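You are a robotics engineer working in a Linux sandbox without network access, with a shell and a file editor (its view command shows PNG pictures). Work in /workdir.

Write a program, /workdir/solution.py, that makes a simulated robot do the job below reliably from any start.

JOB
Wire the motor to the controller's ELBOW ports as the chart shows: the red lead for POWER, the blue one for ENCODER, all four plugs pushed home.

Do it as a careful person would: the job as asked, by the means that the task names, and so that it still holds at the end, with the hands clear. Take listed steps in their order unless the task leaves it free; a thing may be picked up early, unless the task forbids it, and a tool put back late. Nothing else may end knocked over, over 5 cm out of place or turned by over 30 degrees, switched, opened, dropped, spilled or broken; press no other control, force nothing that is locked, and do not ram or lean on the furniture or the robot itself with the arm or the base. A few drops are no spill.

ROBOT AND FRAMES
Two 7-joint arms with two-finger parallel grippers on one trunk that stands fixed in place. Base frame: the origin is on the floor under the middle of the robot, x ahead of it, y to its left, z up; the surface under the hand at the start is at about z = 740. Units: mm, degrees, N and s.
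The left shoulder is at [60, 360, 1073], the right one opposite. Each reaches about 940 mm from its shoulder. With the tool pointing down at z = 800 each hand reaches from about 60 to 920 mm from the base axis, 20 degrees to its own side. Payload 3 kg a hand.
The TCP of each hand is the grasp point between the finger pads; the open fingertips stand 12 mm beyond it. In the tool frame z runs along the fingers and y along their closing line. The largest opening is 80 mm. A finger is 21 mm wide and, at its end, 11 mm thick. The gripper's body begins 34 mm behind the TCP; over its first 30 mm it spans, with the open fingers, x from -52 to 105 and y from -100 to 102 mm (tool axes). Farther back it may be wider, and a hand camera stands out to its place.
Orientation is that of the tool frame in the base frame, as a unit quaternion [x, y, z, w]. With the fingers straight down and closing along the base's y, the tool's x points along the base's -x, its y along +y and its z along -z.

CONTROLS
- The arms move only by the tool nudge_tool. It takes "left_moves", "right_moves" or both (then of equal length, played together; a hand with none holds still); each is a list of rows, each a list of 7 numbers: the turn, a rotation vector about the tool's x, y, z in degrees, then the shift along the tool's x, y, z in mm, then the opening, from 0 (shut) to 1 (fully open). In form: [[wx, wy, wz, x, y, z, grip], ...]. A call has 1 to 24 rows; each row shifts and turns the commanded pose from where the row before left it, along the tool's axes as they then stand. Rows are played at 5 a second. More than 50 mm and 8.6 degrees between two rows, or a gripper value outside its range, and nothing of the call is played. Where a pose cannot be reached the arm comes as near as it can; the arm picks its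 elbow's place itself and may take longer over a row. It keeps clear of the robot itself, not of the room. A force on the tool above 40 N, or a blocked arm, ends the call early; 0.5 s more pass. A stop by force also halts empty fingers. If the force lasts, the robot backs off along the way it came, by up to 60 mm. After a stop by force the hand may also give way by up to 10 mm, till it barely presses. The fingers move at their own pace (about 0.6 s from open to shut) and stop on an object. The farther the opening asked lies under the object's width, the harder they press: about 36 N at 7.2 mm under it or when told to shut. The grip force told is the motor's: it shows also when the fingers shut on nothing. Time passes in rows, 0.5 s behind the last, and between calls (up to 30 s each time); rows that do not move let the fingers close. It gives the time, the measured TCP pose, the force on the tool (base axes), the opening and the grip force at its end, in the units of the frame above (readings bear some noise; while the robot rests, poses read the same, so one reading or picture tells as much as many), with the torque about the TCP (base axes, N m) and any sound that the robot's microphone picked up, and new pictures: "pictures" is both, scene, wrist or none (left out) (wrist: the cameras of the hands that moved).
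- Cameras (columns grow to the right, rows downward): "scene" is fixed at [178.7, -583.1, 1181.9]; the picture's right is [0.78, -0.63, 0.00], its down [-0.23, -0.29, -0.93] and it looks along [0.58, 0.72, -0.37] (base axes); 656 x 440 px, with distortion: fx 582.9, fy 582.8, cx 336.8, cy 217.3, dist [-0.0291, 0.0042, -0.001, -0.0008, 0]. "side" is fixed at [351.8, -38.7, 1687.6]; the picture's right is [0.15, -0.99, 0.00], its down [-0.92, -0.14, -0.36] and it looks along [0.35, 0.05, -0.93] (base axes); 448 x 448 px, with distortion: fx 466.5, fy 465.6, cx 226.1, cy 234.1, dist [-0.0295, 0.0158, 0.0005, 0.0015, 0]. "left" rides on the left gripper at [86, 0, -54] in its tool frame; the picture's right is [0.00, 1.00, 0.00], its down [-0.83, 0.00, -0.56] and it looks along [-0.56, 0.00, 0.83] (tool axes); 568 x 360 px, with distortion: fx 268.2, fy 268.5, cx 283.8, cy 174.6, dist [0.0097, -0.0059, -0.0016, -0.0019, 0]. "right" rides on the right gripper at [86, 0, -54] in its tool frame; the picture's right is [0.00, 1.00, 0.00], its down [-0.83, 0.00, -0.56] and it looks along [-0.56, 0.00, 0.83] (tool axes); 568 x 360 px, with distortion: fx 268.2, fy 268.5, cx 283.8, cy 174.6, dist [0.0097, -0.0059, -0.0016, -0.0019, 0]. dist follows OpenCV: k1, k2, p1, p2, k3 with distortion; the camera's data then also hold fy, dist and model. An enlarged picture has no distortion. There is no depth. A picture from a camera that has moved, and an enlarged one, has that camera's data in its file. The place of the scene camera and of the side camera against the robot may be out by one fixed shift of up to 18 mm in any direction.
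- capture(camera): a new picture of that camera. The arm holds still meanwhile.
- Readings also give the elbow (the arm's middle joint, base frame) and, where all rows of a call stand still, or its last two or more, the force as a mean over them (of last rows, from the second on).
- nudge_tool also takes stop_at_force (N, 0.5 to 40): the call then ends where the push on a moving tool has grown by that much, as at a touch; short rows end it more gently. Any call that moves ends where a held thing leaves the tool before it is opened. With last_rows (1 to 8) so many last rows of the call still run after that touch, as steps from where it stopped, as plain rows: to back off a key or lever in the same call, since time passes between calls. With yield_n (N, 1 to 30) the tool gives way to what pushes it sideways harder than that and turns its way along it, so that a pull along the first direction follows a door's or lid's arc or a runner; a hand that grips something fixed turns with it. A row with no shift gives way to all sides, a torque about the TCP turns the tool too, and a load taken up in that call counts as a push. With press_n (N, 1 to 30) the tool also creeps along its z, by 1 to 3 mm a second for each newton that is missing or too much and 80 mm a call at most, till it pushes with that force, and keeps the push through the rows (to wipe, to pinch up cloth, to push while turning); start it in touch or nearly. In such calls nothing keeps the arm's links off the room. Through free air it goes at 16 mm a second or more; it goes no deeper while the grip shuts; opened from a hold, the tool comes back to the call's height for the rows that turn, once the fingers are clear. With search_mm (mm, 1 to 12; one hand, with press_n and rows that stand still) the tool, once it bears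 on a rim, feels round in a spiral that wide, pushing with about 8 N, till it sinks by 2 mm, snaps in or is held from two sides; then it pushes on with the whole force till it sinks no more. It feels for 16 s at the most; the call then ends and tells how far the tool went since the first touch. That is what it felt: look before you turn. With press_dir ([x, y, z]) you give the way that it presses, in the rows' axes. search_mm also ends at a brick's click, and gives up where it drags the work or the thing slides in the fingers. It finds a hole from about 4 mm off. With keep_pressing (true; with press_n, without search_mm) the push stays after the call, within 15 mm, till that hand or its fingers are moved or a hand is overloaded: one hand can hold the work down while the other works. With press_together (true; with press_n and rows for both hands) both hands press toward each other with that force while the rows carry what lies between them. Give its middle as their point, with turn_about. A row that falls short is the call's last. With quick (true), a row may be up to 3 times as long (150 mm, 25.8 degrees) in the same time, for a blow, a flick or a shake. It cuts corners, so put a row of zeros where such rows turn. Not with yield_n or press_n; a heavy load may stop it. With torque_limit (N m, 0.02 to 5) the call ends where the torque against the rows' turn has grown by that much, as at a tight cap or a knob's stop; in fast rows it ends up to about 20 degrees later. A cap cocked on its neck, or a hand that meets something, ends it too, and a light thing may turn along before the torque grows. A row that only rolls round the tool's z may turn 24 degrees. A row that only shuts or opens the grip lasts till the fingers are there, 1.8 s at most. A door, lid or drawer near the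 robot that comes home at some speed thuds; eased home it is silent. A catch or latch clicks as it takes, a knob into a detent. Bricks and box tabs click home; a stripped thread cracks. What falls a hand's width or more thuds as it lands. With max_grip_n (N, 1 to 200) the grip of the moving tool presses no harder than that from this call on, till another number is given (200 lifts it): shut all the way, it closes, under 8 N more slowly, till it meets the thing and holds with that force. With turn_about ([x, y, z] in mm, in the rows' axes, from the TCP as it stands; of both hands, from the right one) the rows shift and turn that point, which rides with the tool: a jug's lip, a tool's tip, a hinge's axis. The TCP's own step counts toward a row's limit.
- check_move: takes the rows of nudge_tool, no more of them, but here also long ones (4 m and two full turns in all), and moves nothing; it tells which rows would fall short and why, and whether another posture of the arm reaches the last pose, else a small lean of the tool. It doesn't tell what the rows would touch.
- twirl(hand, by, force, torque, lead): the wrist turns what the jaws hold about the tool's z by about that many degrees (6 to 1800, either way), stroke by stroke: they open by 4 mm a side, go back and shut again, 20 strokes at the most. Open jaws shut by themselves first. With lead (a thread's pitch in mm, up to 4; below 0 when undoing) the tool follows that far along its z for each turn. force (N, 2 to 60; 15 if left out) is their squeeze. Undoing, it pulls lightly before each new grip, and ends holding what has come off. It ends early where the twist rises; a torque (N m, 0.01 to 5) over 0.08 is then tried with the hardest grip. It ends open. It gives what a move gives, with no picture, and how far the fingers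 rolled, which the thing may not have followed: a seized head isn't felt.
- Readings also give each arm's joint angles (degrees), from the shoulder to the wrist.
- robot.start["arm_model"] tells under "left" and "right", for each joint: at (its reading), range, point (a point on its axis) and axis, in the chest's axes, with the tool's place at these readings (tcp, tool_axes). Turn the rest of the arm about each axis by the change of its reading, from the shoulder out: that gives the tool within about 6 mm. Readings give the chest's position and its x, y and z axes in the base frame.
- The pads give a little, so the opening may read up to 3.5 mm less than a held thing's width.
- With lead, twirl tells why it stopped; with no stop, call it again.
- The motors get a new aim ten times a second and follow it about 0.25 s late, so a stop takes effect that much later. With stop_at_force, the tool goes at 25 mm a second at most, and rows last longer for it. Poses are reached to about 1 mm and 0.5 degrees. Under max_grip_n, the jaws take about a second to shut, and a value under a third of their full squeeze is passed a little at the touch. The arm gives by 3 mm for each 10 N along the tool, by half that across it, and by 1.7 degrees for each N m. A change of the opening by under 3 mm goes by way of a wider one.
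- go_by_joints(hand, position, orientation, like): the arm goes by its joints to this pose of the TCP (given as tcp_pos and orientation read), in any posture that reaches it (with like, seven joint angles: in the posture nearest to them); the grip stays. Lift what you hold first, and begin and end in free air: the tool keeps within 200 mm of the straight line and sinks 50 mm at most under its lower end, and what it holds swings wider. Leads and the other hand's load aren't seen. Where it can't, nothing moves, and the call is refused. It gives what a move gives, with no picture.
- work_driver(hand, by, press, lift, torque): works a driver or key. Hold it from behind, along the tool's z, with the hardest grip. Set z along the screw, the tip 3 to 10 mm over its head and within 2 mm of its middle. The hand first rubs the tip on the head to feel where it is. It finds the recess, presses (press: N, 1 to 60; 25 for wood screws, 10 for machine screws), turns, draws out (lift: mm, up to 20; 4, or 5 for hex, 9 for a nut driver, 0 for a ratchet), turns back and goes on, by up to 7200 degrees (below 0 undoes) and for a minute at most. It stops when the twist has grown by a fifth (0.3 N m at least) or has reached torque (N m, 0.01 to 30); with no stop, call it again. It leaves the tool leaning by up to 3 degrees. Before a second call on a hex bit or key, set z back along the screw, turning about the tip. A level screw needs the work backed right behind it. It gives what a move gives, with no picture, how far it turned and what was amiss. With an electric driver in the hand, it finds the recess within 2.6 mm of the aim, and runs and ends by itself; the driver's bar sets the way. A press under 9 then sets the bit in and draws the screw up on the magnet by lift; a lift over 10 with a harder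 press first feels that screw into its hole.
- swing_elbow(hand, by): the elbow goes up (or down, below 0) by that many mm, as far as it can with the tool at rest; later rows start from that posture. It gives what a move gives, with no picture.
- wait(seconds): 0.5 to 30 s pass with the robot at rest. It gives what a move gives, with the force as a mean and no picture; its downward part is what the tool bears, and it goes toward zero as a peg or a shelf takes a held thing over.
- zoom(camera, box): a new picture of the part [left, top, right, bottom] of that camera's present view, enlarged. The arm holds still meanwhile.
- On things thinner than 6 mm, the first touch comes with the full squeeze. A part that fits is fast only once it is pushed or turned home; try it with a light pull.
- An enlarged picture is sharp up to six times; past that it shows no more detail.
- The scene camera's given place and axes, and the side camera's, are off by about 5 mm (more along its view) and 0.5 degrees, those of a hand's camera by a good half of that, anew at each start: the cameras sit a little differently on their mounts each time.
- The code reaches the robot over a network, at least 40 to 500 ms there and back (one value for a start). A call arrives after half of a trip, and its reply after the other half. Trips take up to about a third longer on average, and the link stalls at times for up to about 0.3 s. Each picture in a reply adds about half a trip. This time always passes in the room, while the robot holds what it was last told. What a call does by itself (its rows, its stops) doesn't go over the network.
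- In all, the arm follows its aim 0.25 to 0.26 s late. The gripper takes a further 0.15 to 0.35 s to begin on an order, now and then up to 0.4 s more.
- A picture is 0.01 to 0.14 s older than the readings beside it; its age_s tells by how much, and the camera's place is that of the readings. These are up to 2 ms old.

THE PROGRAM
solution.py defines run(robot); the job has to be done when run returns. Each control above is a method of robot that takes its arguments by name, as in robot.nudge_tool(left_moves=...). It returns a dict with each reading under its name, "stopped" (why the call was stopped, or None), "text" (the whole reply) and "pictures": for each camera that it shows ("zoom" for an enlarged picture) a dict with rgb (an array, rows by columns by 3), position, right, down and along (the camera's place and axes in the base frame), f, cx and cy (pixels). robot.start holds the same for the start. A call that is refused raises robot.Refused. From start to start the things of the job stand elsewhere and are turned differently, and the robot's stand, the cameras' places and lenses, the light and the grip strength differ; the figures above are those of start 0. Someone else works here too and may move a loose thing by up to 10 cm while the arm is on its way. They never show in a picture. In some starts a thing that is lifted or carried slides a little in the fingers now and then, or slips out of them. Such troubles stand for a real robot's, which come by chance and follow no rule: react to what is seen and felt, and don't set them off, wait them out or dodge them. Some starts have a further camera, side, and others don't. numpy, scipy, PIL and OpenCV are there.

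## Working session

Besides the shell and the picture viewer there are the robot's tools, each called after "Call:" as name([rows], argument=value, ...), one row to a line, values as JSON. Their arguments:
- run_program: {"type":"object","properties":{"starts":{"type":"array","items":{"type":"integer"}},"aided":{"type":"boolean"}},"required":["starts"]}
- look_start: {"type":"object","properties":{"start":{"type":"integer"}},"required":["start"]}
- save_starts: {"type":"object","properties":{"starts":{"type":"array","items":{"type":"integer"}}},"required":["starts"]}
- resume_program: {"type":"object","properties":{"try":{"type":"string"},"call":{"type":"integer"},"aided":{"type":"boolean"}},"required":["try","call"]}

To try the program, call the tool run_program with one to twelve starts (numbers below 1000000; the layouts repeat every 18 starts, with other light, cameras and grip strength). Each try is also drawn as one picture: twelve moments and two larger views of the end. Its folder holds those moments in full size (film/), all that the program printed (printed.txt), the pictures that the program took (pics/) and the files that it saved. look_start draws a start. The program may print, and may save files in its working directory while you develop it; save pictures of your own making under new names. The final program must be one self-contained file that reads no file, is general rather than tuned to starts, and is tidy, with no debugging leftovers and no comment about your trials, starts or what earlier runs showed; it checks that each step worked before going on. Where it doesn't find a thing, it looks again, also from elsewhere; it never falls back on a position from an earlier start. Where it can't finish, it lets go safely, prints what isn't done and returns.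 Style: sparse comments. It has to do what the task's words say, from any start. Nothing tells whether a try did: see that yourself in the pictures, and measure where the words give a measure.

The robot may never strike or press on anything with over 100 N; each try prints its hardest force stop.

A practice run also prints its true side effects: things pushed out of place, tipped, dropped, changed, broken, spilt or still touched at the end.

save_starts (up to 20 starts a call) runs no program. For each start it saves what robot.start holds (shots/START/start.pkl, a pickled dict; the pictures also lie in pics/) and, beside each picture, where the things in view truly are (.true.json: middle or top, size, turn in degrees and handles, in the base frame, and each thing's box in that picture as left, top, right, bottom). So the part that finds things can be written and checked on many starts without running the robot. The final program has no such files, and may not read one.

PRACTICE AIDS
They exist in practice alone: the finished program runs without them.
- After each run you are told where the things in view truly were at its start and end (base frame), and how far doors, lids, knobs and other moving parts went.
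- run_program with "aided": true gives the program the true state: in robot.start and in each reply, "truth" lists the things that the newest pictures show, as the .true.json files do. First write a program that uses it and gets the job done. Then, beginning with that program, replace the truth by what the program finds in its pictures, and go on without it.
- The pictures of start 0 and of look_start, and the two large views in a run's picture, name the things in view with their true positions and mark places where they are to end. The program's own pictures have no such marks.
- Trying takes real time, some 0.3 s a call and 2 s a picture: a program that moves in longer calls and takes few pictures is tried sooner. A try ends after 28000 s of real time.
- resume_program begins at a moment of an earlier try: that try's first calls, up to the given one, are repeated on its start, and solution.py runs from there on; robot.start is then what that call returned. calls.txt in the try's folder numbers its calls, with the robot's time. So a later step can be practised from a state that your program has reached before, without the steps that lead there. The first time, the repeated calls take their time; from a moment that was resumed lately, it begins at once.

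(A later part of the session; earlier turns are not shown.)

```bash
cd /workdir && cat src/b_hand.py src/c_scene.py src/z_dev.py
```

```text
# ---------------------------------------------------------------- hands

class Setback(Exception):
    """A step did not work out; the job goes on from a fresh look."""


def attitude(yaw, tilt):
    """Fingers down and closing across the heading, leaning so that they point ahead by tilt."""
    return turn(yaw, -tilt) @ np.diag([-1.0, 1.0, -1.0])


def between(a, b, step, turn_step=7.0):
    spin = Rotation.from_matrix(a.axes.T @ b.axes).as_rotvec()
    count = max(1, math.ceil(np.linalg.norm(b.at - a.at) / step), math.ceil(angle_between(a.axes, b.axes) / turn_step))
    return [Pose(a.at + (b.at - a.at) * share, a.axes @ Rotation.from_rotvec(spin * share).as_matrix())
            for share in np.arange(1, count + 1) / count]


class Hand:
    def __init__(self, robot, name):
        self.robot, self.name = robot, name
        self.side = 1.0 if name == 'left' else -1.0
        self.reading = robot.start
        self.aim = self.pose
        self.opening = min(self.width, FULL_OPENING)
        self.shoulder = np.add(robot.start['arm_model'][name]['point'][0], robot.start['chest position'])
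        self.lens = View(robot.start['pictures'][name])
        self.mount = self.pose.inverse() @ Pose(self.lens.eye, self.lens.axes)
        self.mount_error = None

    @property
    def pose(self):
        return Pose(np.array(self.reading[self.name + '_tcp_pos'], float),
                    Rotation.from_quat(self.reading[self.name + '_orientation']).as_matrix())

    @property
    def force(self):
        return np.array(self.reading[self.name + '_ft_force'], float)

    @property
    def width(self):
        return float(self.reading[self.name + '_gripper_width'])

    def rows(self, poses):
        steps = [a.inverse() @ b for a, b in zip([self.aim] + poses, poses)]
        rows = [[*Rotation.from_matrix(s.axes).as_rotvec(degrees=True), *s.at, self.opening / FULL_OPENING] for s in steps]
        return [[float(value) for value in row] for row in rows]

    def play(self, poses, **options):
        """Runs through the poses; False if the robot stopped short."""
        for first in range(0, len(poses), 24):
            part = poses[first:first + 24]
            self.reading = self.robot.nudge_tool(**{self.name + '_moves': self.rows(part)}, pictures='none', **options)
            self.aim = self.pose if self.reading['stopped'] else part[-1]
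            note('   ', self.reading['time'], self.name, part[-1].at, self.pose.at - part[-1].at, self.force, self.width, self.reading['stopped'] or '', *[t for t in self.reading['text'].split('\n') if 'sound' in t.lower()])  # DEV
            if self.reading['stopped']:
                return False
        return True

    def reaches(self, poses):
        return 'every row is in reach' in self.robot.check_move(**{self.name + '_moves': self.rows(poses)})['text']

    def move(self, *targets, step=30.0, **options):
        poses = [self.aim]
        for target in targets:
            poses += between(poses[-1], target, step)
        if not self.play(poses[1:], **options):
            raise Setback(f'the {self.name} hand was stopped: {self.reading["stopped"]}')

    def settle(self, target, within=0.45):
        """Works off what friction in the arm leaves between aim and pose."""
        for _ in range(6):
            miss = target.at - self.pose.at
            spin = Rotation.from_matrix(target.axes @ self.pose.axes.T).as_rotvec()
            if np.linalg.norm(miss) < within and np.linalg.norm(spin) < math.radians(0.7):
                return
            if np.linalg.norm(self.aim.at + miss - target.at) > 8:
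                raise Setback(f'the {self.name} hand cannot get to its aim')
            self.move(Pose(self.aim.at + 0.8 * miss, Rotation.from_rotvec(0.5 * spin).as_matrix() @ self.aim.axes))

    def set_opening(self, opening):
        self.opening = opening
        self.play([self.aim])

    def rest(self):
        self.play([self.aim] * 3)
        return self.force

    def view_of(self, picture):
        view, camera = View(picture), self.pose @ self.mount
        true = camera @ (self.mount_error or offset()) @ camera.inverse() @ Pose(view.eye, view.axes)
        view.eye, view.axes = true.at, true.axes
        return view

    def look(self):
        return self.view_of(self.robot.capture(camera=self.name)['pictures'][self.name])

    def zoom(self, point, field):
        """An enlarged view, field mm high, round a point."""
        lens, camera = self.lens, self.pose @ self.mount
        lens.eye, lens.axes = camera.at, camera.axes
        size = np.array([lens.width, lens.height], float)
        box = size * np.clip(field * lens.scale(point) / lens.height, 0.17, 1.0)
        corner = np.clip(lens.project(point) - box / 2, 0, size - box)
        reply = self.robot.zoom(camera=self.name, box=[int(v) for v in (*corner, *(corner + box))])
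        keep(reply['pictures']['zoom'], self.reading, self.view_of(reply['pictures']['zoom']))  # DEV
        return self.view_of(reply['pictures']['zoom'])


# ---------------------------------------------------------------- devices and room for the hand

@dataclass(eq=False)
class Device:
    """Its frame lies on its face midway between the two ELBOW ports, x inward; blocks bound its shape."""
    name: str
    power_left_by: float
    blocks: list
    pose: Pose = None

    def boxes(self, by=0.0):
        return [(self.pose @ offset(y=by) @ offset(*np.add(low, high) / 2), np.subtract(high, low) / 2)
                for low, high in self.blocks]


@dataclass(eq=False)
class Port:
    device: Device
    colour: str
    taken: bool = False
    home: bool = False

    @property
    def pose(self):
        return self.device.pose @ offset(y=self.device.power_left_by / (2 if self.colour == 'red' else -2))

    def __str__(self):
        return f"the {self.device.name}'s {'POWER' if self.colour == 'red' else 'ENCODER'} port"


CONTROLLER_BLOCKS = [((0, -150, -40), (120, 150, 47))]
MOTOR_BLOCKS = [((-3, -60, -40), (120, 60, -31)), ((0, -52, -40), (32, 52, 34)),
                ((26, -44, -40), (116, 44, 50)), ((48, -22, 50), (92, 22, 72))]


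def gaps(points, boxes):
    """Each point's distance from the nearest box."""
    nearest = np.full(np.shape(points)[:-1], 999.0)
    for pose, half in boxes:
        d = np.abs(pose.local(points)) - half
        nearest = np.minimum(nearest, np.linalg.norm(np.maximum(d, 0), axis=-1) + np.minimum(d.max(-1), 0))
    return nearest


def hand_balls(opening):
    """The hand as balls (x, y, z, radius) in the tool frame."""
    balls = [(-1, y, -67, 46) for y in np.linspace(-55, 55, 7)]
    balls += [(x, y, -49, 15) for x in (-14, 14) for y in (-87, 87)]
    balls += [(60, 0, -60, 18), (90, 0, -66, 24)]
    balls += [(0, side * (opening / 2 + y), z, 11) for side in (-1, 1) for y, z in ((2, 3), (10, -7), (17, -17))]
    return np.array(balls, float)


def clearance(poses, opening, boxes, held=None):
    """The least gap between the boxes and a hand at these poses, with the plug that it holds."""
    balls = hand_balls(opening)
    if held is not None:
        balls = np.vstack([balls, [[*held.point([x, 0, 0]), radius] for x, radius in ((-10, 10), (7, 10), (21, 6))]])
    return float((gaps(np.array([pose.point(balls[:, :3]) for pose in poses]), boxes) - balls[:, 3]).min())


def pair_up(device, view, power, encoder):
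    """The device's pose from two ports seen from one place, or None if they are not its ports."""
    power, encoder = (view.at_height(port, PORT_Z).at for port in (power, encoder))
    left = (power - encoder) / device.power_left_by
    pose = Pose((power + encoder) / 2, turn(math.degrees(math.atan2(-left[0], left[1]))))
    return pose if pose.local(view.eye)[0] < 0 and abs(np.linalg.norm(left) - 1) < 0.1 else None


def fit_mount_error(sights, near):
    """How a camera really sits, from (camera pose, port as seen from it) pairs; None if they disagree."""
    def misses(x):
        parts = []
        for camera, seen in sights:
            miss, line = (camera @ Pose(x[:3], turn(*x[3:6]))).local(x[6:]) - seen, unit(seen)
            parts += [*(miss - (miss @ line) * line) / 0.2, miss @ line / (0.004 * np.linalg.norm(seen))]
        return np.array(parts)

    start, spreads = np.r_[np.zeros(6), level(near, PORT_Z)], np.array([4, 4, 4, 0.4, 0.4, 0.4, 30, 30, 0.3])
    x = least_squares(lambda x: np.r_[misses(x), (x - start) / spreads], start).x
    tell('mount', x[:3], x[3:6] * 10, x[6:], len(sights), np.round(misses(x), 1).reshape(-1, 4)[:, 3], round(np.abs(misses(x)).max(), 1))  # DEV
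    return Pose(x[:3], turn(*x[3:6])) if np.abs(misses(x)).max() < 4 else None


import pickle  # DEV
np.set_printoptions(precision=1, suppress=True, linewidth=200)  # DEV
KEPT = [0]  # DEV
def note(*a):  # DEV
    with open('log.txt', 'a') as f: print(*a, file=f)  # DEV
def keep(pic, reading, view):  # DEV
    KEPT[0] += 1  # DEV
    d = dict(pic); d.update(position=view.eye, right=view.axes[:, 0], down=view.axes[:, 1], along=view.axes[:, 2]); d['state'] = {k: v for k, v in reading.items() if k not in ('pictures', 'arm_model')}  # DEV
    pickle.dump(d, open(f'z{KEPT[0]:03d}.pkl', 'wb')); cv2.imwrite(f'z{KEPT[0]:03d}.jpg', pic['rgb'][:, :, ::-1])  # DEV
    note('    picture', KEPT[0])  # DEV
def tell(*a):  # DEV
    note(*a)  # DEV
    with open('brief.txt', 'a') as f: print(*a, file=f)  # DEV
```

```bash
cd /workdir && cat src/d_job.py; cat dev/ed.py; cat dev/lay.py
```

```text
# ---------------------------------------------------------------- the job

TILT = 22.0
GRIP_BACK, GRIP_ABOVE = 8.0, 9.2  # the TCP's place behind and above a plug's middle
GRIP_OPENING, HELD_OPENING = 32.0, 16.0
STAND_OFF = 22.0
HOME_GAP = 0.8
TRAVEL_Z = TABLE_Z + 95.0
LOOKOUTS = [(530, 160, 930, 0, 20), (470, 240, 1000, -12, 15), (590, 140, 910, 8, 24), (520, 330, 960, -25, 12)]
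CALIBRATION_VIEWS = [(-210, 0, 150, 0, 20), (-60, 70, 90, 0, 5), (-50, 0, 70, 40, 22), (-40, 0, 70, 0, 22),
                     (-50, 0, 70, -40, 22), (-60, -70, 90, 0, 36)]


def grip_pose(plug, twist=0.0):
    yaw = plug.yaw + twist
    return Pose(Pose(plug.at, turn(yaw)).point([-GRIP_BACK, 0, GRIP_ABOVE]), attitude(yaw, TILT))


def plug_at(port, colour, depth):
    """A plug's pose when its tip is that deep in a port."""
    return port @ offset(depth - TIP_LENGTH[colour] - PLUG_HALF[0])


def way_in(port):
    return [grip_pose(plug_at(port.pose, port.colour, depth)) for depth in (-STAND_OFF, -10, 0, TIP_LENGTH[port.colour])]


class Job:
    def __init__(self, robot):
        self.hands = [Hand(robot, 'left'), Hand(robot, 'right')]
        self.controller = Device('controller', 144.0, CONTROLLER_BLOCKS)
        self.motor = Device('motor', -50.0, MOTOR_BLOCKS)
        self.devices = [self.controller, self.motor]
        self.ports = [Port(device, colour) for colour in ('blue', 'red') for device in self.devices]
        self.loose = {}
        self.slid = 0.0
        self.carrying = None

    # getting about

    def obstacles(self, apart_from=None):
        boxes = [box for device in self.devices if device.pose for box in device.boxes()]
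        return boxes + [(port.pose @ offset(-22), np.array([22.0, 8.0, 7.0])) for port in self.ports
                        if port.taken and port.device.pose and port is not apart_from]

    def travel(self, hand, target, held=None):
        """Up, across and down, as low as the devices allow."""
        for height in (TRAVEL_Z, TRAVEL_Z + 45, TRAVEL_Z + 90):
            a, b = (Pose(level(pose.at, max(pose.at[2], height)), pose.axes) for pose in (hand.aim, target))
            if clearance([a] + between(a, b, 12), max(hand.opening, HELD_OPENING), self.obstacles(), held) > 8:
                break
        hand.move(a, b, target, step=18 if held else 35)

    def park(self, hand):
        place = Pose(np.array([450, 400 * hand.side, 1000]), attitude(0, 10))
        if np.linalg.norm(hand.aim.at - place.at) > 5:
            self.travel(hand, place)

    def hand_for(self, poses):
        """The nearer hand that reaches all the poses, or None."""
        hands = sorted(self.hands, key=lambda hand: max(np.linalg.norm(pose.at - hand.shoulder) for pose in poses))
        return next((hand for hand in hands if hand.reaches(poses)), None)

    def work_with(self, hand):
        if hand is None:
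            raise Setback('the work is out of reach')
        for other in self.hands:
            if other is not hand:
                self.park(other)
        return hand

    # looking

    def survey(self):
        """Finds both devices, which ports are taken, and every loose plug."""
        self.loose = {colour: [] for colour in TIP_LENGTH}
        missing = list(self.devices)
        for x, y, z, yaw, tilt in LOOKOUTS:
            for hand in sorted(self.hands, key=lambda hand: hand.side * hand.aim.at[1]):
                hand.opening = FULL_OPENING
                self.travel(hand, Pose(np.array([x, y * hand.side, z]), attitude(yaw * hand.side, tilt)))
            views = {hand: hand.look() for hand in self.hands}
            self.find_devices(views, missing)
            if not missing:
                self.find_plugs(views)
                if all(len(self.loose[colour]) >= len(self.empty_ports(colour)) for colour in TIP_LENGTH):
                    return
        raise Setback(f'the {missing[0].name if missing else "loose plug"} was not found')

    def empty_ports(self, colour):
        return [port for port in self.ports if port.colour == colour and not port.taken]

    def find_devices(self, views, missing):
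        known = [port.pose.at for port in self.ports if port.device.pose]
        spots = []
        for hand, view in views.items():
            found = yellow_spots(view)
            found += [at for at in known if view.shows(at, 10) and all(np.linalg.norm(at - spot) > 25 for spot in found)]
            spots += [(np.linalg.norm(spot - view.eye), hand, spot) for spot in found]
        seen = {hand: {colour: [] for colour in TIP_LENGTH} for hand in views}
        for _, hand, spot in sorted(spots, key=lambda entry: entry[0]):
            if not missing:
                return
            done = [port.pose.at for port in self.ports if port.device not in missing]
            if any(np.linalg.norm(spot - at) < 60 for at in done):
                continue
            view = hand.zoom(spot, 80)
            pose = fit_port(view, spot, 0)
            colour = pose and label_colour(view, pose)
            note('    port', hand.name, spot, pose and pose.at, pose and round(pose.yaw, 1), colour)  # DEV
            if not colour:
                continue
            seen[hand][colour].append((pose.at, shows_plug(view, colour, pose)))
            for device, power, encoder in itertools.product(list(missing), seen[hand]['red'], seen[hand]['blue']):
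                pose = pair_up(device, view.eye, power[0], encoder[0])
                if pose and device in missing:
                    device.pose = pose
                    missing.remove(device)
                    for port in self.ports:
                        if port.device is device:
                            port.taken = (power if port.colour == 'red' else encoder)[1]
                            port.home = port.home and port.taken
                    tell(device.name, pose.point([60, 0, 0]), round(pose.yaw, 1), power[1], encoder[1])  # DEV

    def find_plugs(self, views):
        boxes = self.obstacles()
        for colour, plugs in self.loose.items():
            spots = [(np.linalg.norm(spot - view.eye), hand, spot) for hand, view in views.items()
                     for spot in plug_spots(view, colour) if gaps(np.linspace(spot, view.eye, 80), boxes).min() > 3]
            for _, hand, spot in sorted(spots, key=lambda entry: entry[0]):
                if len(plugs) >= len(self.empty_ports(colour)) or any(np.linalg.norm(spot - plug.at) < 22 for plug in plugs):
                    continue
                plug = fit_lying_plug(hand.zoom(spot, 90), colour, spot)
                if plug and all(np.linalg.norm(plug.at - other.at) > 13 for other in plugs):
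                    plugs.append(plug)
                    tell(' ', colour, plug.at, round(plug.yaw))  # DEV

    def calibrate(self, hand):
        """Looks at the nearest port from several sides to learn how the hand's camera sits."""
        self.work_with(hand)
        port, sights = min(self.ports, key=lambda port: np.linalg.norm(port.pose.at - hand.shoulder)).pose, []
        for *at, yaw, tilt in CALIBRATION_VIEWS:
            place = port @ Pose(np.array(at, float), attitude(yaw, tilt))
            if hand.reaches([place]):
                self.travel(hand, place)
                seen, camera = fit_port(hand.zoom(port.at, 55), port.at, port.yaw, 1), hand.pose @ hand.mount
                sights += [(camera, camera.local(seen.at))] if seen else []
        hand.mount_error = fit_mount_error(sights, port.at) if len(sights) >= 4 else None
        if hand.mount_error is None:
            raise Setback(f"the {hand.name} hand's views of a port do not agree")

    def inspect(self, port):
        """Looks steeply down at a plug in its port; notes whether it is home."""
        port.home = False
        for along, aside in ((20, 0), (5, 30), (5, -30)):
            place = Pose(port.pose.point([along, aside, 110]), attitude(port.pose.yaw, TILT))
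            hand = self.work_with(self.hand_for([place]))
            self.travel(hand, place)
            view = hand.zoom(port.pose.point([-14, 0, 0]), 75)
            seen = fit_port(view, port.pose.at, port.pose.yaw, 0.3)
            gap = seen and seat_gap(view, port.colour, seen)
            if gap is not None:
                tell('gap', port, round(gap, 2), seen.at - port.pose.at)  # DEV
                port.home = gap < HOME_GAP
                return gap
        raise Setback(f'no plug shows in {port}')

    # making room

    def room_wanted(self, ports):
        """How far the controller has to slide along its face for the hand to get at these ports."""
        def room(by):
            return min(clearance(way_in(port), GRIP_OPENING, self.controller.boxes(by)) if port.device is self.motor else
                       clearance([pose.shifted(by * left) for pose in way_in(port)], GRIP_OPENING, self.motor.boxes())
                       for port in ports)

        left = self.controller.pose.axes[:, 1]
        away = np.sign((self.controller.pose.at - self.motor.pose.at) @ left)
        tell('room', round(room(0), 1))  # DEV
        if room(0) > 7:
            return 0.0
        return away * next((by for by in range(8, 130, 2) if room(away * by) > 13), 130)

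    def slide_controller(self, by):
        """Pushes on the controller's end with shut fingers."""
        frame, way = self.controller.pose, np.sign(by) * self.controller.pose.axes[:, 1]
        starts = [Pose(frame.point([depth, -np.sign(by) * 179, 43]), attitude(frame.yaw, TILT)) for depth in (56, 44, 32, 20, 10)]
        start = max(starts, key=lambda pose: min(clearance([pose], 0, self.motor.boxes()), 5))
        hand = self.work_with(self.hand_for([start.shifted(30 * UP), start, start.shifted((abs(by) + 20) * way)]))
        hand.set_opening(0)
        self.travel(hand, start.shifted(30 * UP))
        hand.move(start, step=5, stop_at_force=8)
        if hand.play(between(start, start.shifted(30 * way), 3), stop_at_force=5):
            raise Setback('the controller is not where it was seen')
        touch, gone = hand.pose.at, 0.0
        tell('touch', (touch - start.at) @ way)  # DEV
        try:
            for _ in range(4):
                if gone < abs(by) - 2:
                    hand.move(hand.aim.shifted((abs(by) - gone) * way), step=4)
                    gone = (hand.pose.at - touch) @ way
                    tell('slid', round(gone, 1), 'of', by, hand.force)  # DEV
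        finally:
            self.slid += np.sign(by) * max(0.0, (hand.pose.at - touch) @ way)
        hand.move(hand.pose.shifted(-6 * way), hand.pose.shifted(40 * UP - 6 * way), step=10)

    # plugging in

    def plan_grip(self, plug):
        """A grip on a lying plug that is clear of the devices; the shutting fingers take up any twist."""
        plug = Pose(level(plug.at, LYING_Z), turn(plug.yaw))
        for twist in (0, 10, -10, 20, -20, 28, -28):
            grip = grip_pose(plug, twist)
            if clearance([grip.shifted(up * UP) for up in (0, 20, 40, 60)], GRIP_OPENING + abs(twist) / 2, self.obstacles()) > 7:
                return grip, GRIP_OPENING + abs(twist) / 2
        return None

    def sight_plug(self, hand, colour, near):
        plug = fit_lying_plug(hand.zoom(near, 90), colour, near)
        if plug is None or np.linalg.norm(plug.at - near) > 30:
            raise Setback(f'the {colour} plug is no longer where it was seen')
        return plug

    def sight_held(self, hand, colour, held):
        """The plug's pose in the tool frame, as the hand's camera sees it."""
        plug = hand.width > 10 and fit_held_plug(hand.zoom((hand.pose @ held).at, 45), colour, hand.pose @ held)
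        if not plug:
            raise Setback(f'the {colour} plug does not sit right in the fingers')
        seen = hand.pose.inverse() @ plug
        q = Pose(np.zeros(3), attitude(0, TILT)) @ seen; tell('  held', q.at, round(q.pitch, 1), round(q.yaw, 1), hand.width, hand.reading[hand.name + '_gripper_force'], hand.force)  # DEV
        return seen

    def pick(self, hand, colour, plug):
        """Grips a lying plug; returns its pose in the tool frame and the camera's error in seeing it."""
        plan = self.plan_grip(plug)
        for height in (75, 22):
            hand.opening = plan[1]
            if height > 50:
                self.travel(hand, plan[0].shifted(height * UP))
            else:
                hand.move(plan[0].shifted(height * UP), step=12, stop_at_force=10)
            plug = self.sight_plug(hand, colour, plug.at)
            plan = self.plan_grip(plug)
            if plan is None:
                raise Setback(f'the {colour} plug lies too near a device')
            if height > 50:
                hand.move(plan[0].shifted(height * UP))
        grip = plan[0]
        hand.move(grip.shifted(10 * UP), step=6)
        hand.settle(grip.shifted(10 * UP), 1.0)
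        hand.move(hand.aim.shifted(-9 * UP), step=3, stop_at_force=6)
        hand.settle(grip, 0.7)
        hand.set_opening(0)
        self.carrying = hand
        lying = hand.pose.inverse() @ Pose(level(plug.at, LYING_Z), turn(grip.yaw + 180))
        lying.at[1] = 0.0
        if not 12.5 < hand.width < 17.5:
            raise Setback(f'the fingers did not shut on the {colour} plug')
        seen = self.sight_held(hand, colour, lying)
        tell('  lying', attitude(0, TILT) @ lying.at)  # DEV
        return lying, seen

    def sight_port(self, hand, port, held):
        """Measures the port from just above the way in, past the plug's cable."""
        for aside, up in ((20, 45), (-20, 45), (40, 55), (-40, 55)):
            place = (plug_at(port.pose, port.colour, -STAND_OFF) @ offset(y=aside * hand.side, z=up)) @ held.inverse()
            self.travel(hand, place, held)
            seen = fit_port(hand.zoom(port.pose.at, 50), port.pose.at, port.pose.yaw, 3)
            if seen:
                tell('  port', port.pose.local(seen.at), round(wrap(seen.yaw - port.pose.yaw), 1), aside)  # DEV
                if np.linalg.norm(seen.at - port.pose.at) > 16 or abs(wrap(seen.yaw - port.pose.yaw)) > 5:
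                    break
                return Pose(seen.at, port.pose.axes)
        raise Setback(f'{port} is no longer where it was seen')

    def push_in(self, hand, home, length):
        """Feeds the plug in along the port's axis; False if its tip bears on the rim."""
        ahead = unit(-home.axes[:, 0] * [1, 1, 0])
        trace = []  # DEV
        for _ in range(30):
            miss = hand.pose.at - home.at
            depth, push = length + miss @ ahead, -hand.force @ ahead
            trace.append(f'{depth:.1f}/{push:.0f}' + (f'({miss @ np.cross(UP, ahead):.1f},{miss[2]:.1f}|{hand.force @ np.cross(UP, ahead):.0f},{hand.force[2]:.0f})' if len(trace) % 3 == 0 else ''))  # DEV
            if push > (13 if depth < 2.5 else 22) or depth > length + 2.5:
                break
            steer = 0.4 * (miss - (miss @ ahead) * ahead) if depth < 0 else 0
            hand.move(hand.aim.shifted(1.2 * ahead - steer))
        tell('  push', *trace)  # DEV
        return depth >= 2.5

    def ease_off(self, hand, pull):
        """Draws back till the tool pulls with that force; False if nothing holds it."""
        ahead, start = unit(-hand.aim.axes[:, 0] * [1, 1, 0]), hand.pose.at
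        for _ in range(16):
            short = pull - hand.force @ ahead
            if abs(short) < 1.5:
                return True
            if (start - hand.pose.at) @ ahead > 4:
                break
            hand.move(hand.aim.shifted(-np.clip(short / 4, -2, 2) * ahead))
        return False

    def connect(self, hand, plug, port):
        colour, length = port.colour, TIP_LENGTH[port.colour]
        lying, first = self.pick(hand, colour, plug)
        bias = first.at - lying.at
        held = lying
        for attempt in range(4):
            target = self.sight_port(hand, port, held)
            target = Pose(level(target.at - hand.pose.axes @ bias, PORT_Z), target.axes)
            hand.move(plug_at(target, colour, -STAND_OFF) @ held.inverse(), step=8, stop_at_force=10)
            seen = self.sight_held(hand, colour, held)
            held = Pose(seen.at - bias, lying.axes)
            home = plug_at(target, colour, length) @ held.inverse()
            near = plug_at(target, colour, -4) @ held.inverse()
            hand.move(near, step=5, stop_at_force=10)
            hand.settle(near)
            if self.push_in(hand, home, length) and self.ease_off(hand, 4):
                self.ease_off(hand, 0)
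                hand.set_opening(GRIP_OPENING)
                self.carrying = None
                port.taken = True
                hand.move(hand.aim.shifted(45 * UP), step=10)
                self.inspect(port)
                return
            hand.move(plug_at(target, colour, -STAND_OFF) @ held.inverse(), step=5)
        raise Setback(f'the plug did not go into {port}')

    def connect_next(self):
        for colour in ('blue', 'red'):
            ports, plugs = self.empty_ports(colour), self.loose[colour]
            pairs = min((list(zip(order, ports)) for order in itertools.permutations(plugs, len(ports))),
                        key=lambda pairs: sum(np.sum((plug.at - port.pose.at) ** 2) for plug, port in pairs))
            for plug, port in sorted(pairs, key=lambda pair: gaps(pair[0].at, self.obstacles())):
                plan = self.plan_grip(plug)
                hand = plan and self.hand_for([plan[0].shifted(75 * UP), plan[0], way_in(port)[-1].shifted(45 * UP), way_in(port)[-1]])
                if hand:
                    tell('CONNECT', port, hand.name)  # DEV
                    return self.connect(self.work_with(hand), plug, port)
        raise Setback('no plug can be gripped')

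    def advance(self):
        """Takes the next step; True once nothing is left to do."""
        self.survey()
        unknown = [hand for hand in self.hands if hand.mount_error is None]
        if unknown:
            for hand in unknown:
                self.calibrate(hand)
            return False
        waiting = [port for port in self.ports if not port.taken]
        if waiting:
            by = self.room_wanted(waiting)
            self.slide_controller(by) if by else self.connect_next()
            return False
        if abs(self.slid) > 25:
            self.slide_controller(-self.slid + 8 * np.sign(self.slid))
            return False
        return True


def run(robot):
    job = Job(robot)
    try:
        for _ in range(11):
            if job.advance():
                break
    except Setback as setback:
        tell('SETBACK', setback)  # DEV
        print(setback)
    for hand in job.hands:
        job.park(hand)
def sub(f,*pairs):
    s=open(f).read()
    for a,b in pairs:
        assert s.count(a)==1,(f,a,s.count(a))
        s=s.replace(a,b)
    open(f,'w').write(s)
def cut(f,a,b,new):
    s=open(f).read(); i=s.index(a); j=s.index(b,i+1) if b else len(s)
    open(f,'w').write(s[:i]+new+s[j:])
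from util import *
import glob,json
LAY={}
for i in range(18):
    d=glob.glob(f'/workdir/runs/00[56]_start{i}')[0]
    T={}
    for n in ('sl','sr'):
        for t in L(d+'/'+n)['truth']: T[(t['name'],tuple(t['centre']))]=t
    LAY[i]=dict(dir=d,things=list(T.values()))
def hd(y):
    a=np.radians(y); return np.array([np.cos(a),np.sin(a)]),np.array([-np.sin(a),np.cos(a)])
if __name__=='__main__':
  for i,l in LAY.items():
    c=[t for t in l['things'] if 'controller' in t['name']][0]; m=[t for t in l['things'] if 'motor' in t['name']][0]
    fc,lc=hd(c['yaw']+90); fm,lm=hd(m['yaw']+90)
    C=np.array(c['centre'][:2]); M=np.array(m['centre'][:2])
    port=M-60*fm+25*lm
    k=C-60*fc-150*lc; k2=k+120*fc
    a=np.array([(k-port)@fm,(k-port)@lm]); b=np.array([(k2-port)@fm,(k2-port)@lm])
    pc=C-60*fc-72*lc; km=M-60*fm+52*lm
    print(i,'yaw c,m',c['yaw']+90,m['yaw']+90,'ctl corner in motor-enc frame',a,b,'| motor corner in ctl-enc frame',np.array([(km-pc)@fc,(km-pc)@lc]),'dist',np.linalg.norm(pc-port).round())
```

```bash
cd /workdir && ls runs | tail -8; ls runs/014_start1 | head -80; cat runs/014_start1/brief.txt; cat runs/014_start9/brief.txt; ls dev v
```

```text
012_start7
012_start9
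013_start1
013_start3
013_start9
014_start1
014_start3
014_start9
brief.txt
calls.txt
film
film.png
log.txt
pics
printed.txt
solution.py
z001.jpg
z001.pkl
z002.jpg
z002.pkl
z003.jpg
z003.pkl
z004.jpg
z004.pkl
z005.jpg
z005.pkl
z006.jpg
z006.pkl
z007.jpg
z007.pkl
z008.jpg
z008.pkl
z009.jpg
z009.pkl
z010.jpg
z010.pkl
z011.jpg
z011.pkl
z012.jpg
z012.pkl
z013.jpg
z013.pkl
z014.jpg
z014.pkl
z015.jpg
z015.pkl
z016.jpg
z016.pkl
z017.jpg
z017.pkl
z018.jpg
z018.pkl
z019.jpg
z019.pkl
z020.jpg
z020.pkl
z021.jpg
z021.pkl
z022.jpg
z022.pkl
z023.jpg
z023.pkl
z024.jpg
z024.pkl
z025.jpg
z025.pkl
z026.jpg
z026.pkl
z027.jpg
z027.pkl
z028.jpg
z028.pkl
z029.jpg
z029.pkl
z030.jpg
z030.pkl
z031.jpg
z031.pkl
z032.jpg
z032.pkl
z033.jpg
z033.pkl
z034.jpg
z034.pkl
z035.jpg
z035.pkl
z036.jpg
z036.pkl
controller [835.7 161.6 780. ] 1.3 False False
motor [ 840.4 -111.8  780. ] 1.2 False False
  red [655.8 183.9 740.2] 12
  red [ 741.1 -228.7  742. ] 12
  blue [648.5 113.7 740. ] 13
  blue [693.3 -90.5 739.4] 14
mount [-2.1  1.4 -5. ] [ 0.6 -0.   1.1] [771.8 232.1 780. ] 6 [ 1.2  0.9 -0.2  0.7  0.3 -0. ] 1.4
mount [ 0.1  1.4 -1.1] [-1.2 -1.1 -3.5] [ 784.4 -137.9  780.1] 6 [ 1.7  1.6  0.1  0.8  0.3 -0. ] 1.7
controller [832.  159.5 780. ] 1.3 False False
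motor [ 842.2 -112.1  780. ] 1.3 False False
  red [653.2 181.9 742.7] 12
  red [ 743.8 -229.6  745. ] 12
  blue [645.5 111.5 742.8] 13
  blue [695.1 -91.1 742.3] 14
room 14.3
CONNECT the motor's ENCODER port right
  held [  4.7  -0.2 -11.5] 12.7 0.1 15.1 32.4 [-0.3 -0.1 -0.3]
  lying [ 7.7  0.  -8.9]
  port [ 1.6  0.4 -0.1] 0.8 20
  held [  4.6  -0.7 -11.8] 12.0 0.1 15.0 32.3 [0.7 0.6 0. ]
  push -3.6/-0(0.2,-0.0|0,-0) -2.3/1 -1.6/0 -0.2/0(-0.4,-0.5|1,0) 1.2/0 2.5/0 3.4/3(0.2,-0.5|1,-1) 3.6/3 5.2/4 5.6/3(0.1,-0.5|1,-2) 6.6/3 7.1/6 8.0/8(0.4,-0.4|-1,-1) 8.4/9 10.0/9 10.8/9(0.5,-0.4|0,-1) 11.8/8 12.8/9 13.1/11(0.5,-0.5|-0,-0) 13.2/14 13.3/20 13.6/22(1.1,-0.3|-3,3)
gap the motor's ENCODER port 0.12 [1.8 0.9 1. ]
controller [831.9 159.5 780. ] 1.1 False False
motor [ 842.  -111.9  780. ] 1.2 False True
  red [653.2 182.  742.7] 12
  red [ 743.4 -229.6  745.1] 12
  blue [646.3 112.5 744. ] 23
room 50.4
CONNECT the controller's ENCODER port left
  held [ 6.3  0.  -9.5] -1.6 0.2 15.3 32.3 [0.4 0.2 0.6]
  lying [ 7.8  0.  -9. ]
  port [ 1.3 -2.1  0. ] -0.2 20
  held [ 6.1 -0.3 -8.9] -2.0 -0.0 15.3 31.8 [0.  0.4 0. ]
  push -4.1/-0(-0.1,-0.3|-0,0) -2.7/-0 -2.6/-0 -1.3/-1(-0.2,0.1|0,-0) 0.1/0 0.9/-0 2.4/1(0.2,-0.0|1,0) 3.0/2 4.0/1 4.7/2(0.2,0.2|-1,1) 6.1/3 7.3/3 8.5/4(-0.2,0.2|-1,0) 9.1/9 9.2/9 9.8/11(-0.2,0.3|0,1) 11.3/9 12.7/9 14.1/10(-0.2,0.3|-0,2) 14.1/13 14.2/16 14.2/19(-0.2,0.4|0,2) 15.2/20
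gap the controller's ENCODER port 0.45 [ 2.8 -2.6  0.5]
controller [831.9 159.2 780. ] 1.4 False True
motor [ 842.  -111.4  780. ] 1.4 False True
  red [653.1 181.8 742.7] 12
  red [ 743.8 -229.3  744.8] 12
room 50.1
CONNECT the motor's POWER port right
  held [ 7.  -0.3 -9.4] -1.9 0.3 15.3 32.0 [ 0.1  0.  -0.1]
  lying [ 8.5  0.  -9.5]
  port [ 1.7  0.4 -0.1] 0.4 20
  held [ 6.9 -0.2 -9.6] -2.1 0.4 15.3 31.9 [-0.6  0.2 -0.4]
  push -3.9/-0(-0.3,0.5|-1,-1) -2.9/-0 -2.0/-0 -0.3/1(-0.5,-0.4|1,-0) 0.5/0 2.1/2 3.0/3(0.3,-0.2|-1,0) 4.2/3 4.8/5 5.0/8(0.3,-0.2|-1,-0) 6.0/9 6.4/10 8.3/8(0.3,-0.3|-1,-1) 9.2/9 10.9/10 10.9/11(0.4,-0.3|-2,0) 10.9/16 10.9/20 11.0/27(0.5,-0.4|-3,6)
gap the motor's POWER port 0.43 [1.5 0.5 1.1]
controller [832.  159.5 780. ] 1.4 False True
motor [ 841.2 -111.7  780. ] 1.2 True True
  red [652.8 183.4 742.8] 5
room 193.0
CONNECT the controller's POWER port left
  held [  5.6   0.  -10. ] -1.3 0.1 14.9 31.9 [-0.7  0.8  0. ]
  lying [ 7.5  0.  -9.7]
  port [ 1.5  2.1 -0.1] -0.2 20
  held [  5.9  -0.3 -10.7] -1.5 0.0 14.9 32.0 [ 0.2 -0.3 -0.9]
  push -4.6/0(-0.1,-0.0|-1,-0) -3.1/-0 -1.8/0 -1.2/-0(0.5,-0.7|1,0) 0.5/1 1.4/-0 2.2/1(-0.3,-0.4|0,-3) 3.3/0 3.9/3 5.1/4(-0.3,-0.8|1,-3) 5.5/7 6.2/8 6.9/10(-0.5,-0.9|2,-0) 8.1/9 9.1/9 10.6/10(-0.4,-0.8|0,-2) 11.6/13
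gap the controller's POWER port 0.56 [1.8 1.7 0.8]
controller [831.8 159.3 780. ] 1.4 True True
motor [ 841.4 -111.6  780. ] 1.3 True True
motor [ 855.6 -182.   780. ] -13.8 False False
controller [826.3  67.6 780. ] 0.2 False False
  red [ 689.3 -181.5  744.3] -5
  red [724.8 237.8 745.7] -4
  blue [640.6 -21.1 747.7] -19
  blue [719.4 174.2 745.7] -22
mount [-0.8 -1.  -2. ] [2.9 0.7 4.6] [764.9 139.9 780. ] 6 [1.4 0.9 0.2 0.9 0.5 0.3] 1.7
mount [-0.8 -2.7 -3.7] [-0.4  1.   2.3] [ 786.9 -192.2  780.1] 6 [ 1.   0.6 -0.5  0.7  0.2 -0.4] 1.3
motor [ 850.  -181.7  780. ] -13.5 False False
controller [821.8  66.6 780. ] -0.3 False False
  red [ 684.1 -181.7  743.2] -5
  red [721.  237.2 744.6] -4
  blue [635.  -21.4 747. ] -19
  blue [715.5 173.6 744.4] -22
room -21.3
touch 7.262476910308268
slid 56.5 of 68.0 [ -5.1 -19.2  -0.4]
slid 69.7 of 68.0 [ -2.5 -15.4  -1.8]
controller [830.4 131.8 780. ] -5.3 False False
motor [ 849.6 -181.7  780. ] -13.5 False False
  red [ 683.7 -181.7  743.1] -5
  red [720.8 237.1 744.7] -4
  blue [634.9 -21.3 746.8] -20
  blue [715.4 173.6 744.4] -22
room 16.7
CONNECT the controller's ENCODER port left
  held [  5.   -0.3 -11.6] 11.5 0.1 15.2 20.7 [0.3 0.8 0.1]
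  lying [ 8.  0. -9.]
  port [ 2.  -1.8  0.1] -0.2 20
  held [  4.2   0.  -11.4] 11.4 0.1 15.2 20.4 [-0.6 -0.1 -0.4]
  push -3.8/-0(0.2,-0.5|-0,-0) -3.4/0 -2.1/0 0.1/-1(0.5,0.4|0,-0) 1.2/-0 2.5/1 3.0/2(0.1,-0.2|1,-1) 3.5/3 3.9/3 6.4/2(0.1,-0.3|0,-4) 7.4/4 7.9/6 8.2/8(-0.0,-0.2|1,0) 9.0/9 9.3/12 12.3/9(-0.1,-0.5|2,1) 13.2/9 13.6/10 13.7/15(-0.3,-0.3|3,2) 16.3/12
gap the controller's ENCODER port 0.43 [ 4.5 -3.3  1.1]
controller [832.2 131.4 780. ] -4.7 False True
motor [ 850.1 -181.8  780. ] -13.3 False False
  red [ 684.  -181.8  743.3] -5
  red [721.  237.  744.7] -4
  blue [636.8 -23.3 743.9] 35
room 16.4
CONNECT the motor's ENCODER port right
  held [ 5.9  0.4 -8.4] -0.9 0.0 15.3 21.0 [ 0.5 -0.3 -0.4]
  lying [ 7.4  0.  -9.1]
  port [0.9 0.2 0.1] 0.9 20
  held [  4.5   0.1 -12.5] 20.4 -0.0 15.3 21.0 [ 0.   0.3 -0.9]
  push -4.9/0(-0.7,0.1|1,-0) -3.4/0 -2.3/1 -1.2/0(-0.7,-0.3|-0,1) -0.5/2 -0.5/6 -0.3/10(0.2,-1.0|-1,-1) -0.2/13
  port [0.8 0.3 0.1] 0.7 20
  held [  4.7   0.  -12.5] 20.4 0.0 15.3 20.8 [0.  0.3 0.4]
  push -3.9/0(0.1,0.0|-0,-0) -3.0/0 -1.7/-0 -0.3/-1(0.3,0.2|0,-0) -0.2/2 -0.1/9 -0.0/11(0.8,-0.1|-1,1) -0.1/13
  port [ 1.   0.2 -0.1] 0.8 20
  held [  4.9  -0.1 -12.5] 20.5 0.0 15.2 21.7 [-0.3  0.4 -0.7]
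  push -4.5/-0(0.5,0.1|-0,-0) -3.4/-1 -1.7/-0 -0.4/0(-0.2,-0.1|0,-1) -0.2/5 -0.1/8 -0.1/11(0.3,-0.5|-1,2) -0.2/13 -0.2/18
  port [ 1.   0.4 -0. ] 0.8 20
  held [  4.6   0.4 -12.9] 20.5 0.0 15.2 21.4 [-1.  -0.9  0. ]
  push -3.9/0(0.2,-0.2|-0,-0) -3.0/-1 -1.5/0 -0.5/3(-0.1,-0.3|-0,-0) -0.4/4 -0.3/8 -0.4/11(0.6,-0.3|-1,0) -0.4/13
SETBACK the plug did not go into the motor's ENCODER port
dev:
base.py
e1.py
e2.py
e3.py
e4.py
e5.py
e6.py
e7.py
ed.py
fit1.py
fit2.py
held.py
lay.py
mk.sh
mont.py
p1.py
p2.py
th.py
tv1.py
tv2.py
tv3.py
tv4.py
util.py
vision.py

v:
blue.png
m.png
red.png
scene0.png
scene9.png
side0.png
side9.png
```

View /workdir/start0/pics/000_side.png

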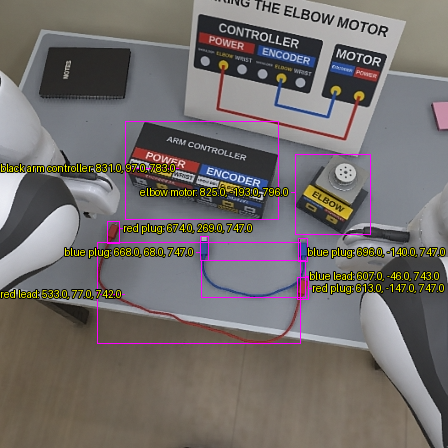

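View /workdir/start0/pics/000_scene.png

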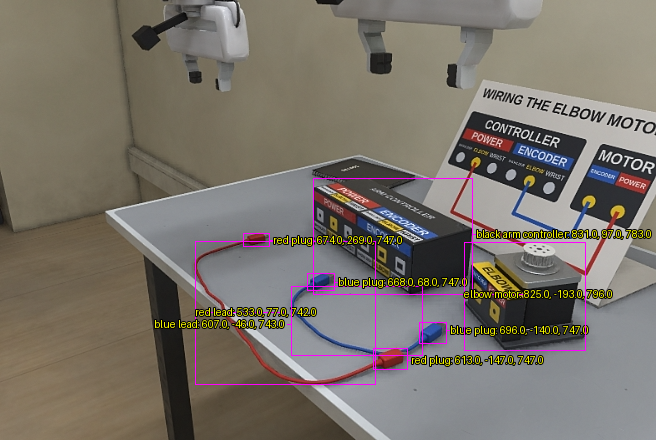

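```bash
cd /workdir && cat dev/tv4.py; cat dev/th.py; cat dev/held.py; ./py dev/lay.py
```

```text
from lay import *
import sys; sys.path.insert(0,'/workdir/src')
import a_vision as V
ims=[]
X,Y=np.meshgrid(np.arange(900,470,-1.6),np.arange(380,-400,-1.6),indexing='ij')
P=np.stack([X,Y,X*0+745],-1)
for i in map(int,sys.argv[1:]):
    l=LAY[i]; o=[]
    for n in ('sl','sr'):
        v=V.View(L(l['dir']+'/'+n))
        o.append(np.stack([v.sample(v.rgb[...,k],P) for k in (2,1,0)],-1))
    im=np.where((Y>-20)[...,None],o[0],o[1]).astype('u1').copy()
    cv2.putText(im,str(i),(3,14),0,0.5,(0,255,0)); ims.append(im)
cv2.imwrite('/workdir/v/m.png',np.vstack([np.hstack(ims[k:k+3]) for k in range(0,len(ims),3)]))
from held import *
import sol; sol.note=lambda *a:0
last={}
ob=sol.body_outline; fb=sol.fit_body
def bo(v,m,n):
    r=ob(v,m,n); last['r']=r[0]; last['f']=[]; return r
def f2(*a):
    r=fb(*a); last['f'].append(r); return r
sol.body_outline=bo; sol.fit_body=f2
ims=[]
for name,col,v,T in helds(sys.argv[1]):
    r=fit_held_plug(v,col,T@H0,T.point([[9,s*y,z] for s in (-1,1) for y in (11,12,13) for z in range(-4,7,2)]))
    p,sh=max(last['f'],key=lambda f:f[1])
    q=Pose(np.zeros(3),R0)@T.inverse()@p
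    print(name,col,q.at,round(q.pitch,1),q.point([25,0,0])[2].round(1),round(sh,2))
    im=np.clip(v.rgb[...,::-1]*1.3,0,255).astype('u1').copy()
    for (x,y),m in zip(v.project(v.eye+100*last['r']),box_misses(v,last['r'],p)): cv2.circle(im,(round(x),round(y)),1,(0,255,0) if abs(m)<.25 else (0,255,255) if m>0 else (255,0,255),-1)
    u,w=v.project(p.at).astype(int); im=cv2.copyMakeBorder(im,120,120,0,0,0)
    ims.append(im[w:w+240,u-100:u+100][::-1])
while len(ims)%8: ims.append(ims[0]*0)
cv2.imwrite('/workdir/v/m.png',np.vstack([np.hstack(ims[k:k+8]) for k in range(0,len(ims),8)]))
from util import *
import sys,glob,re; sys.path.insert(0,'/tmp')
from sol import *
def helds(pat):
    out=[]
    for d in sorted(glob.glob('/workdir/runs/'+pat)):
        n=None; col=None
        for l in open(d+'/log.txt'):
            if l.startswith('    picture'): n=int(l.split()[1])
            if l.startswith('CONNECT'): col='red' if 'POWER' in l else 'blue'; h=l.split()[-1]
            if l.startswith('    held share'):
                p=L(f'{d}/z{n:03d}'); s=p['state']
                out.append((d[-11:]+f' {n}',col,View(p),Pose(np.array(s[h+'_tcp_pos']),Rotation.from_quat(s[h+'_orientation']).as_matrix())))
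    return out
R0=attitude(0,22); H0=Pose(R0.T@[8,0,-9.2],R0.T)
if __name__=='__main__':
    ims=[]
    for name,col,v,T in helds('014_*'):
        pts=T.point([[9,s*y,z] for s in (-1,1) for y in (11,12,13) for z in (-4,-2,0,2,4,6)])
        w=np.array([np.median(v.sample(v.rgb[...,k],pts)) for k in range(3)])
        x=np.log((v.rgb+6)/(w+6))
        c=x[...,2]-x[...,:2].max(2) if col=='blue' else x[...,0]-x[...,1]-np.maximum(x[...,1]-x[...,2],0)*0.5
        a=v.rgb[90:290,200:370,::-1].astype('u1').copy(); b=cv2.applyColorMap(np.clip(c[90:290,200:370]/0.4*255,0,255).astype('u1'),cv2.COLORMAP_JET)
        ims.append(np.vstack([a[::-1],b[::-1]])[::1])
    while len(ims)%8: ims.append(ims[0]*0)
    cv2.imwrite('/workdir/v/m.png',np.vstack([np.hstack(ims[k:k+8]) for k in range(0,len(ims),8)]))
0 yaw c,m -7.0 -25.0 ctl corner in motor-enc frame [-67.83  79.17] [ 46.29 116.25] | motor corner in ctl-enc frame [  48.39 -148.57] dist 179.0
1 yaw c,m 1.0 1.0 ctl corner in motor-enc frame [-7.27 96.17] [112.73  96.17] | motor corner in ctl-enc frame [   7.27 -147.17] dist 174.0
2 yaw c,m 5.0 -6.0 ctl corner in motor-enc frame [14.74 64.1 ] [132.54  87.  ] | motor corner in ctl-enc frame [ -21.55 -111.6 ] dist 141.0
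3 yaw c,m 1.0 -20.0 ctl corner in motor-enc frame [-95.59  18.38] [16.44 61.38] | motor corner in ctl-enc frame [  92.33 -104.21] dist 154.0
4 yaw c,m 5.0 7.0 ctl corner in motor-enc frame [16.86 64.26] [136.79  60.08] | motor corner in ctl-enc frame [ -15.55 -115.83] dist 144.0
5 yaw c,m -7.0 -16.0 ctl corner in motor-enc frame [-50.88  53.92] [67.64 72.7 ] | motor corner in ctl-enc frame [  46.04 -112.55] dist 145.0
6 yaw c,m -12.0 -23.0 ctl corner in motor-enc frame [-45.17  66.97] [72.62 89.87] | motor corner in ctl-enc frame [  36.72 -125.85] dist 156.0
7 yaw c,m -2.0 -14.0 ctl corner in motor-enc frame [-106.1    28.59] [11.28 53.54] | motor corner in ctl-enc frame [ 103.45 -101.62] dist 161.0
8 yaw c,m -22.0 -24.0 ctl corner in motor-enc frame [-96.32  63.47] [23.61 67.65] | motor corner in ctl-enc frame [  94.99 -117.81] dist 173.0
9 yaw c,m 0.0 -13.0 ctl corner in motor-enc frame [-46.82  50.92] [70.11 77.91] | motor corner in ctl-enc frame [  40.24 -111.84] dist 142.0
10 yaw c,m -13.0 2.0 ctl corner in motor-enc frame [-55.9  100.46] [60.01 69.4 ] | motor corner in ctl-enc frame [  73.01 -134.49] dist 179.0
11 yaw c,m -16.0 -4.0 ctl corner in motor-enc frame [-16.02 101.35] [101.36  76.4 ] | motor corner in ctl-enc frame [  31.13 -147.4 ] dist 178.0
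12 yaw c,m 4.0 -4.0 ctl corner in motor-enc frame [-9.21 84.62] [109.63 101.32] | motor corner in ctl-enc frame [   1.1  -136.34] dist 163.0
13 yaw c,m 6.0 2.0 ctl corner in motor-enc frame [-20.19  85.42] [99.52 93.79] | motor corner in ctl-enc frame [  16.06 -137.68] dist 165.0
14 yaw c,m 0.0 4.0 ctl corner in motor-enc frame [-28.7   68.41] [91.01 60.04] | motor corner in ctl-enc frame [  31.52 -117.31] dist 148.0
15 yaw c,m -9.0 -1.0 ctl corner in motor-enc frame [10.27 89.38] [129.1   72.68] | motor corner in ctl-enc frame [  -1.49 -141.2 ] dist 168.0
16 yaw c,m 10.0 -20.0 ctl corner in motor-enc frame [-34.26  78.89] [ 69.67 138.89] | motor corner in ctl-enc frame [   3.72 -140.06] dist 164.0
17 yaw c,m 4.0 2.0 ctl corner in motor-enc frame [36.33 82.07] [156.26  86.26] | motor corner in ctl-enc frame [ -38.23 -131.77] dist 164.0
```

```bash
cd /workdir && ./py dev/tv4.py 0 1 2 3 4 5 6 7 8 9 10 11 12 13 14 15 16 17
```

```text
(no output)
```

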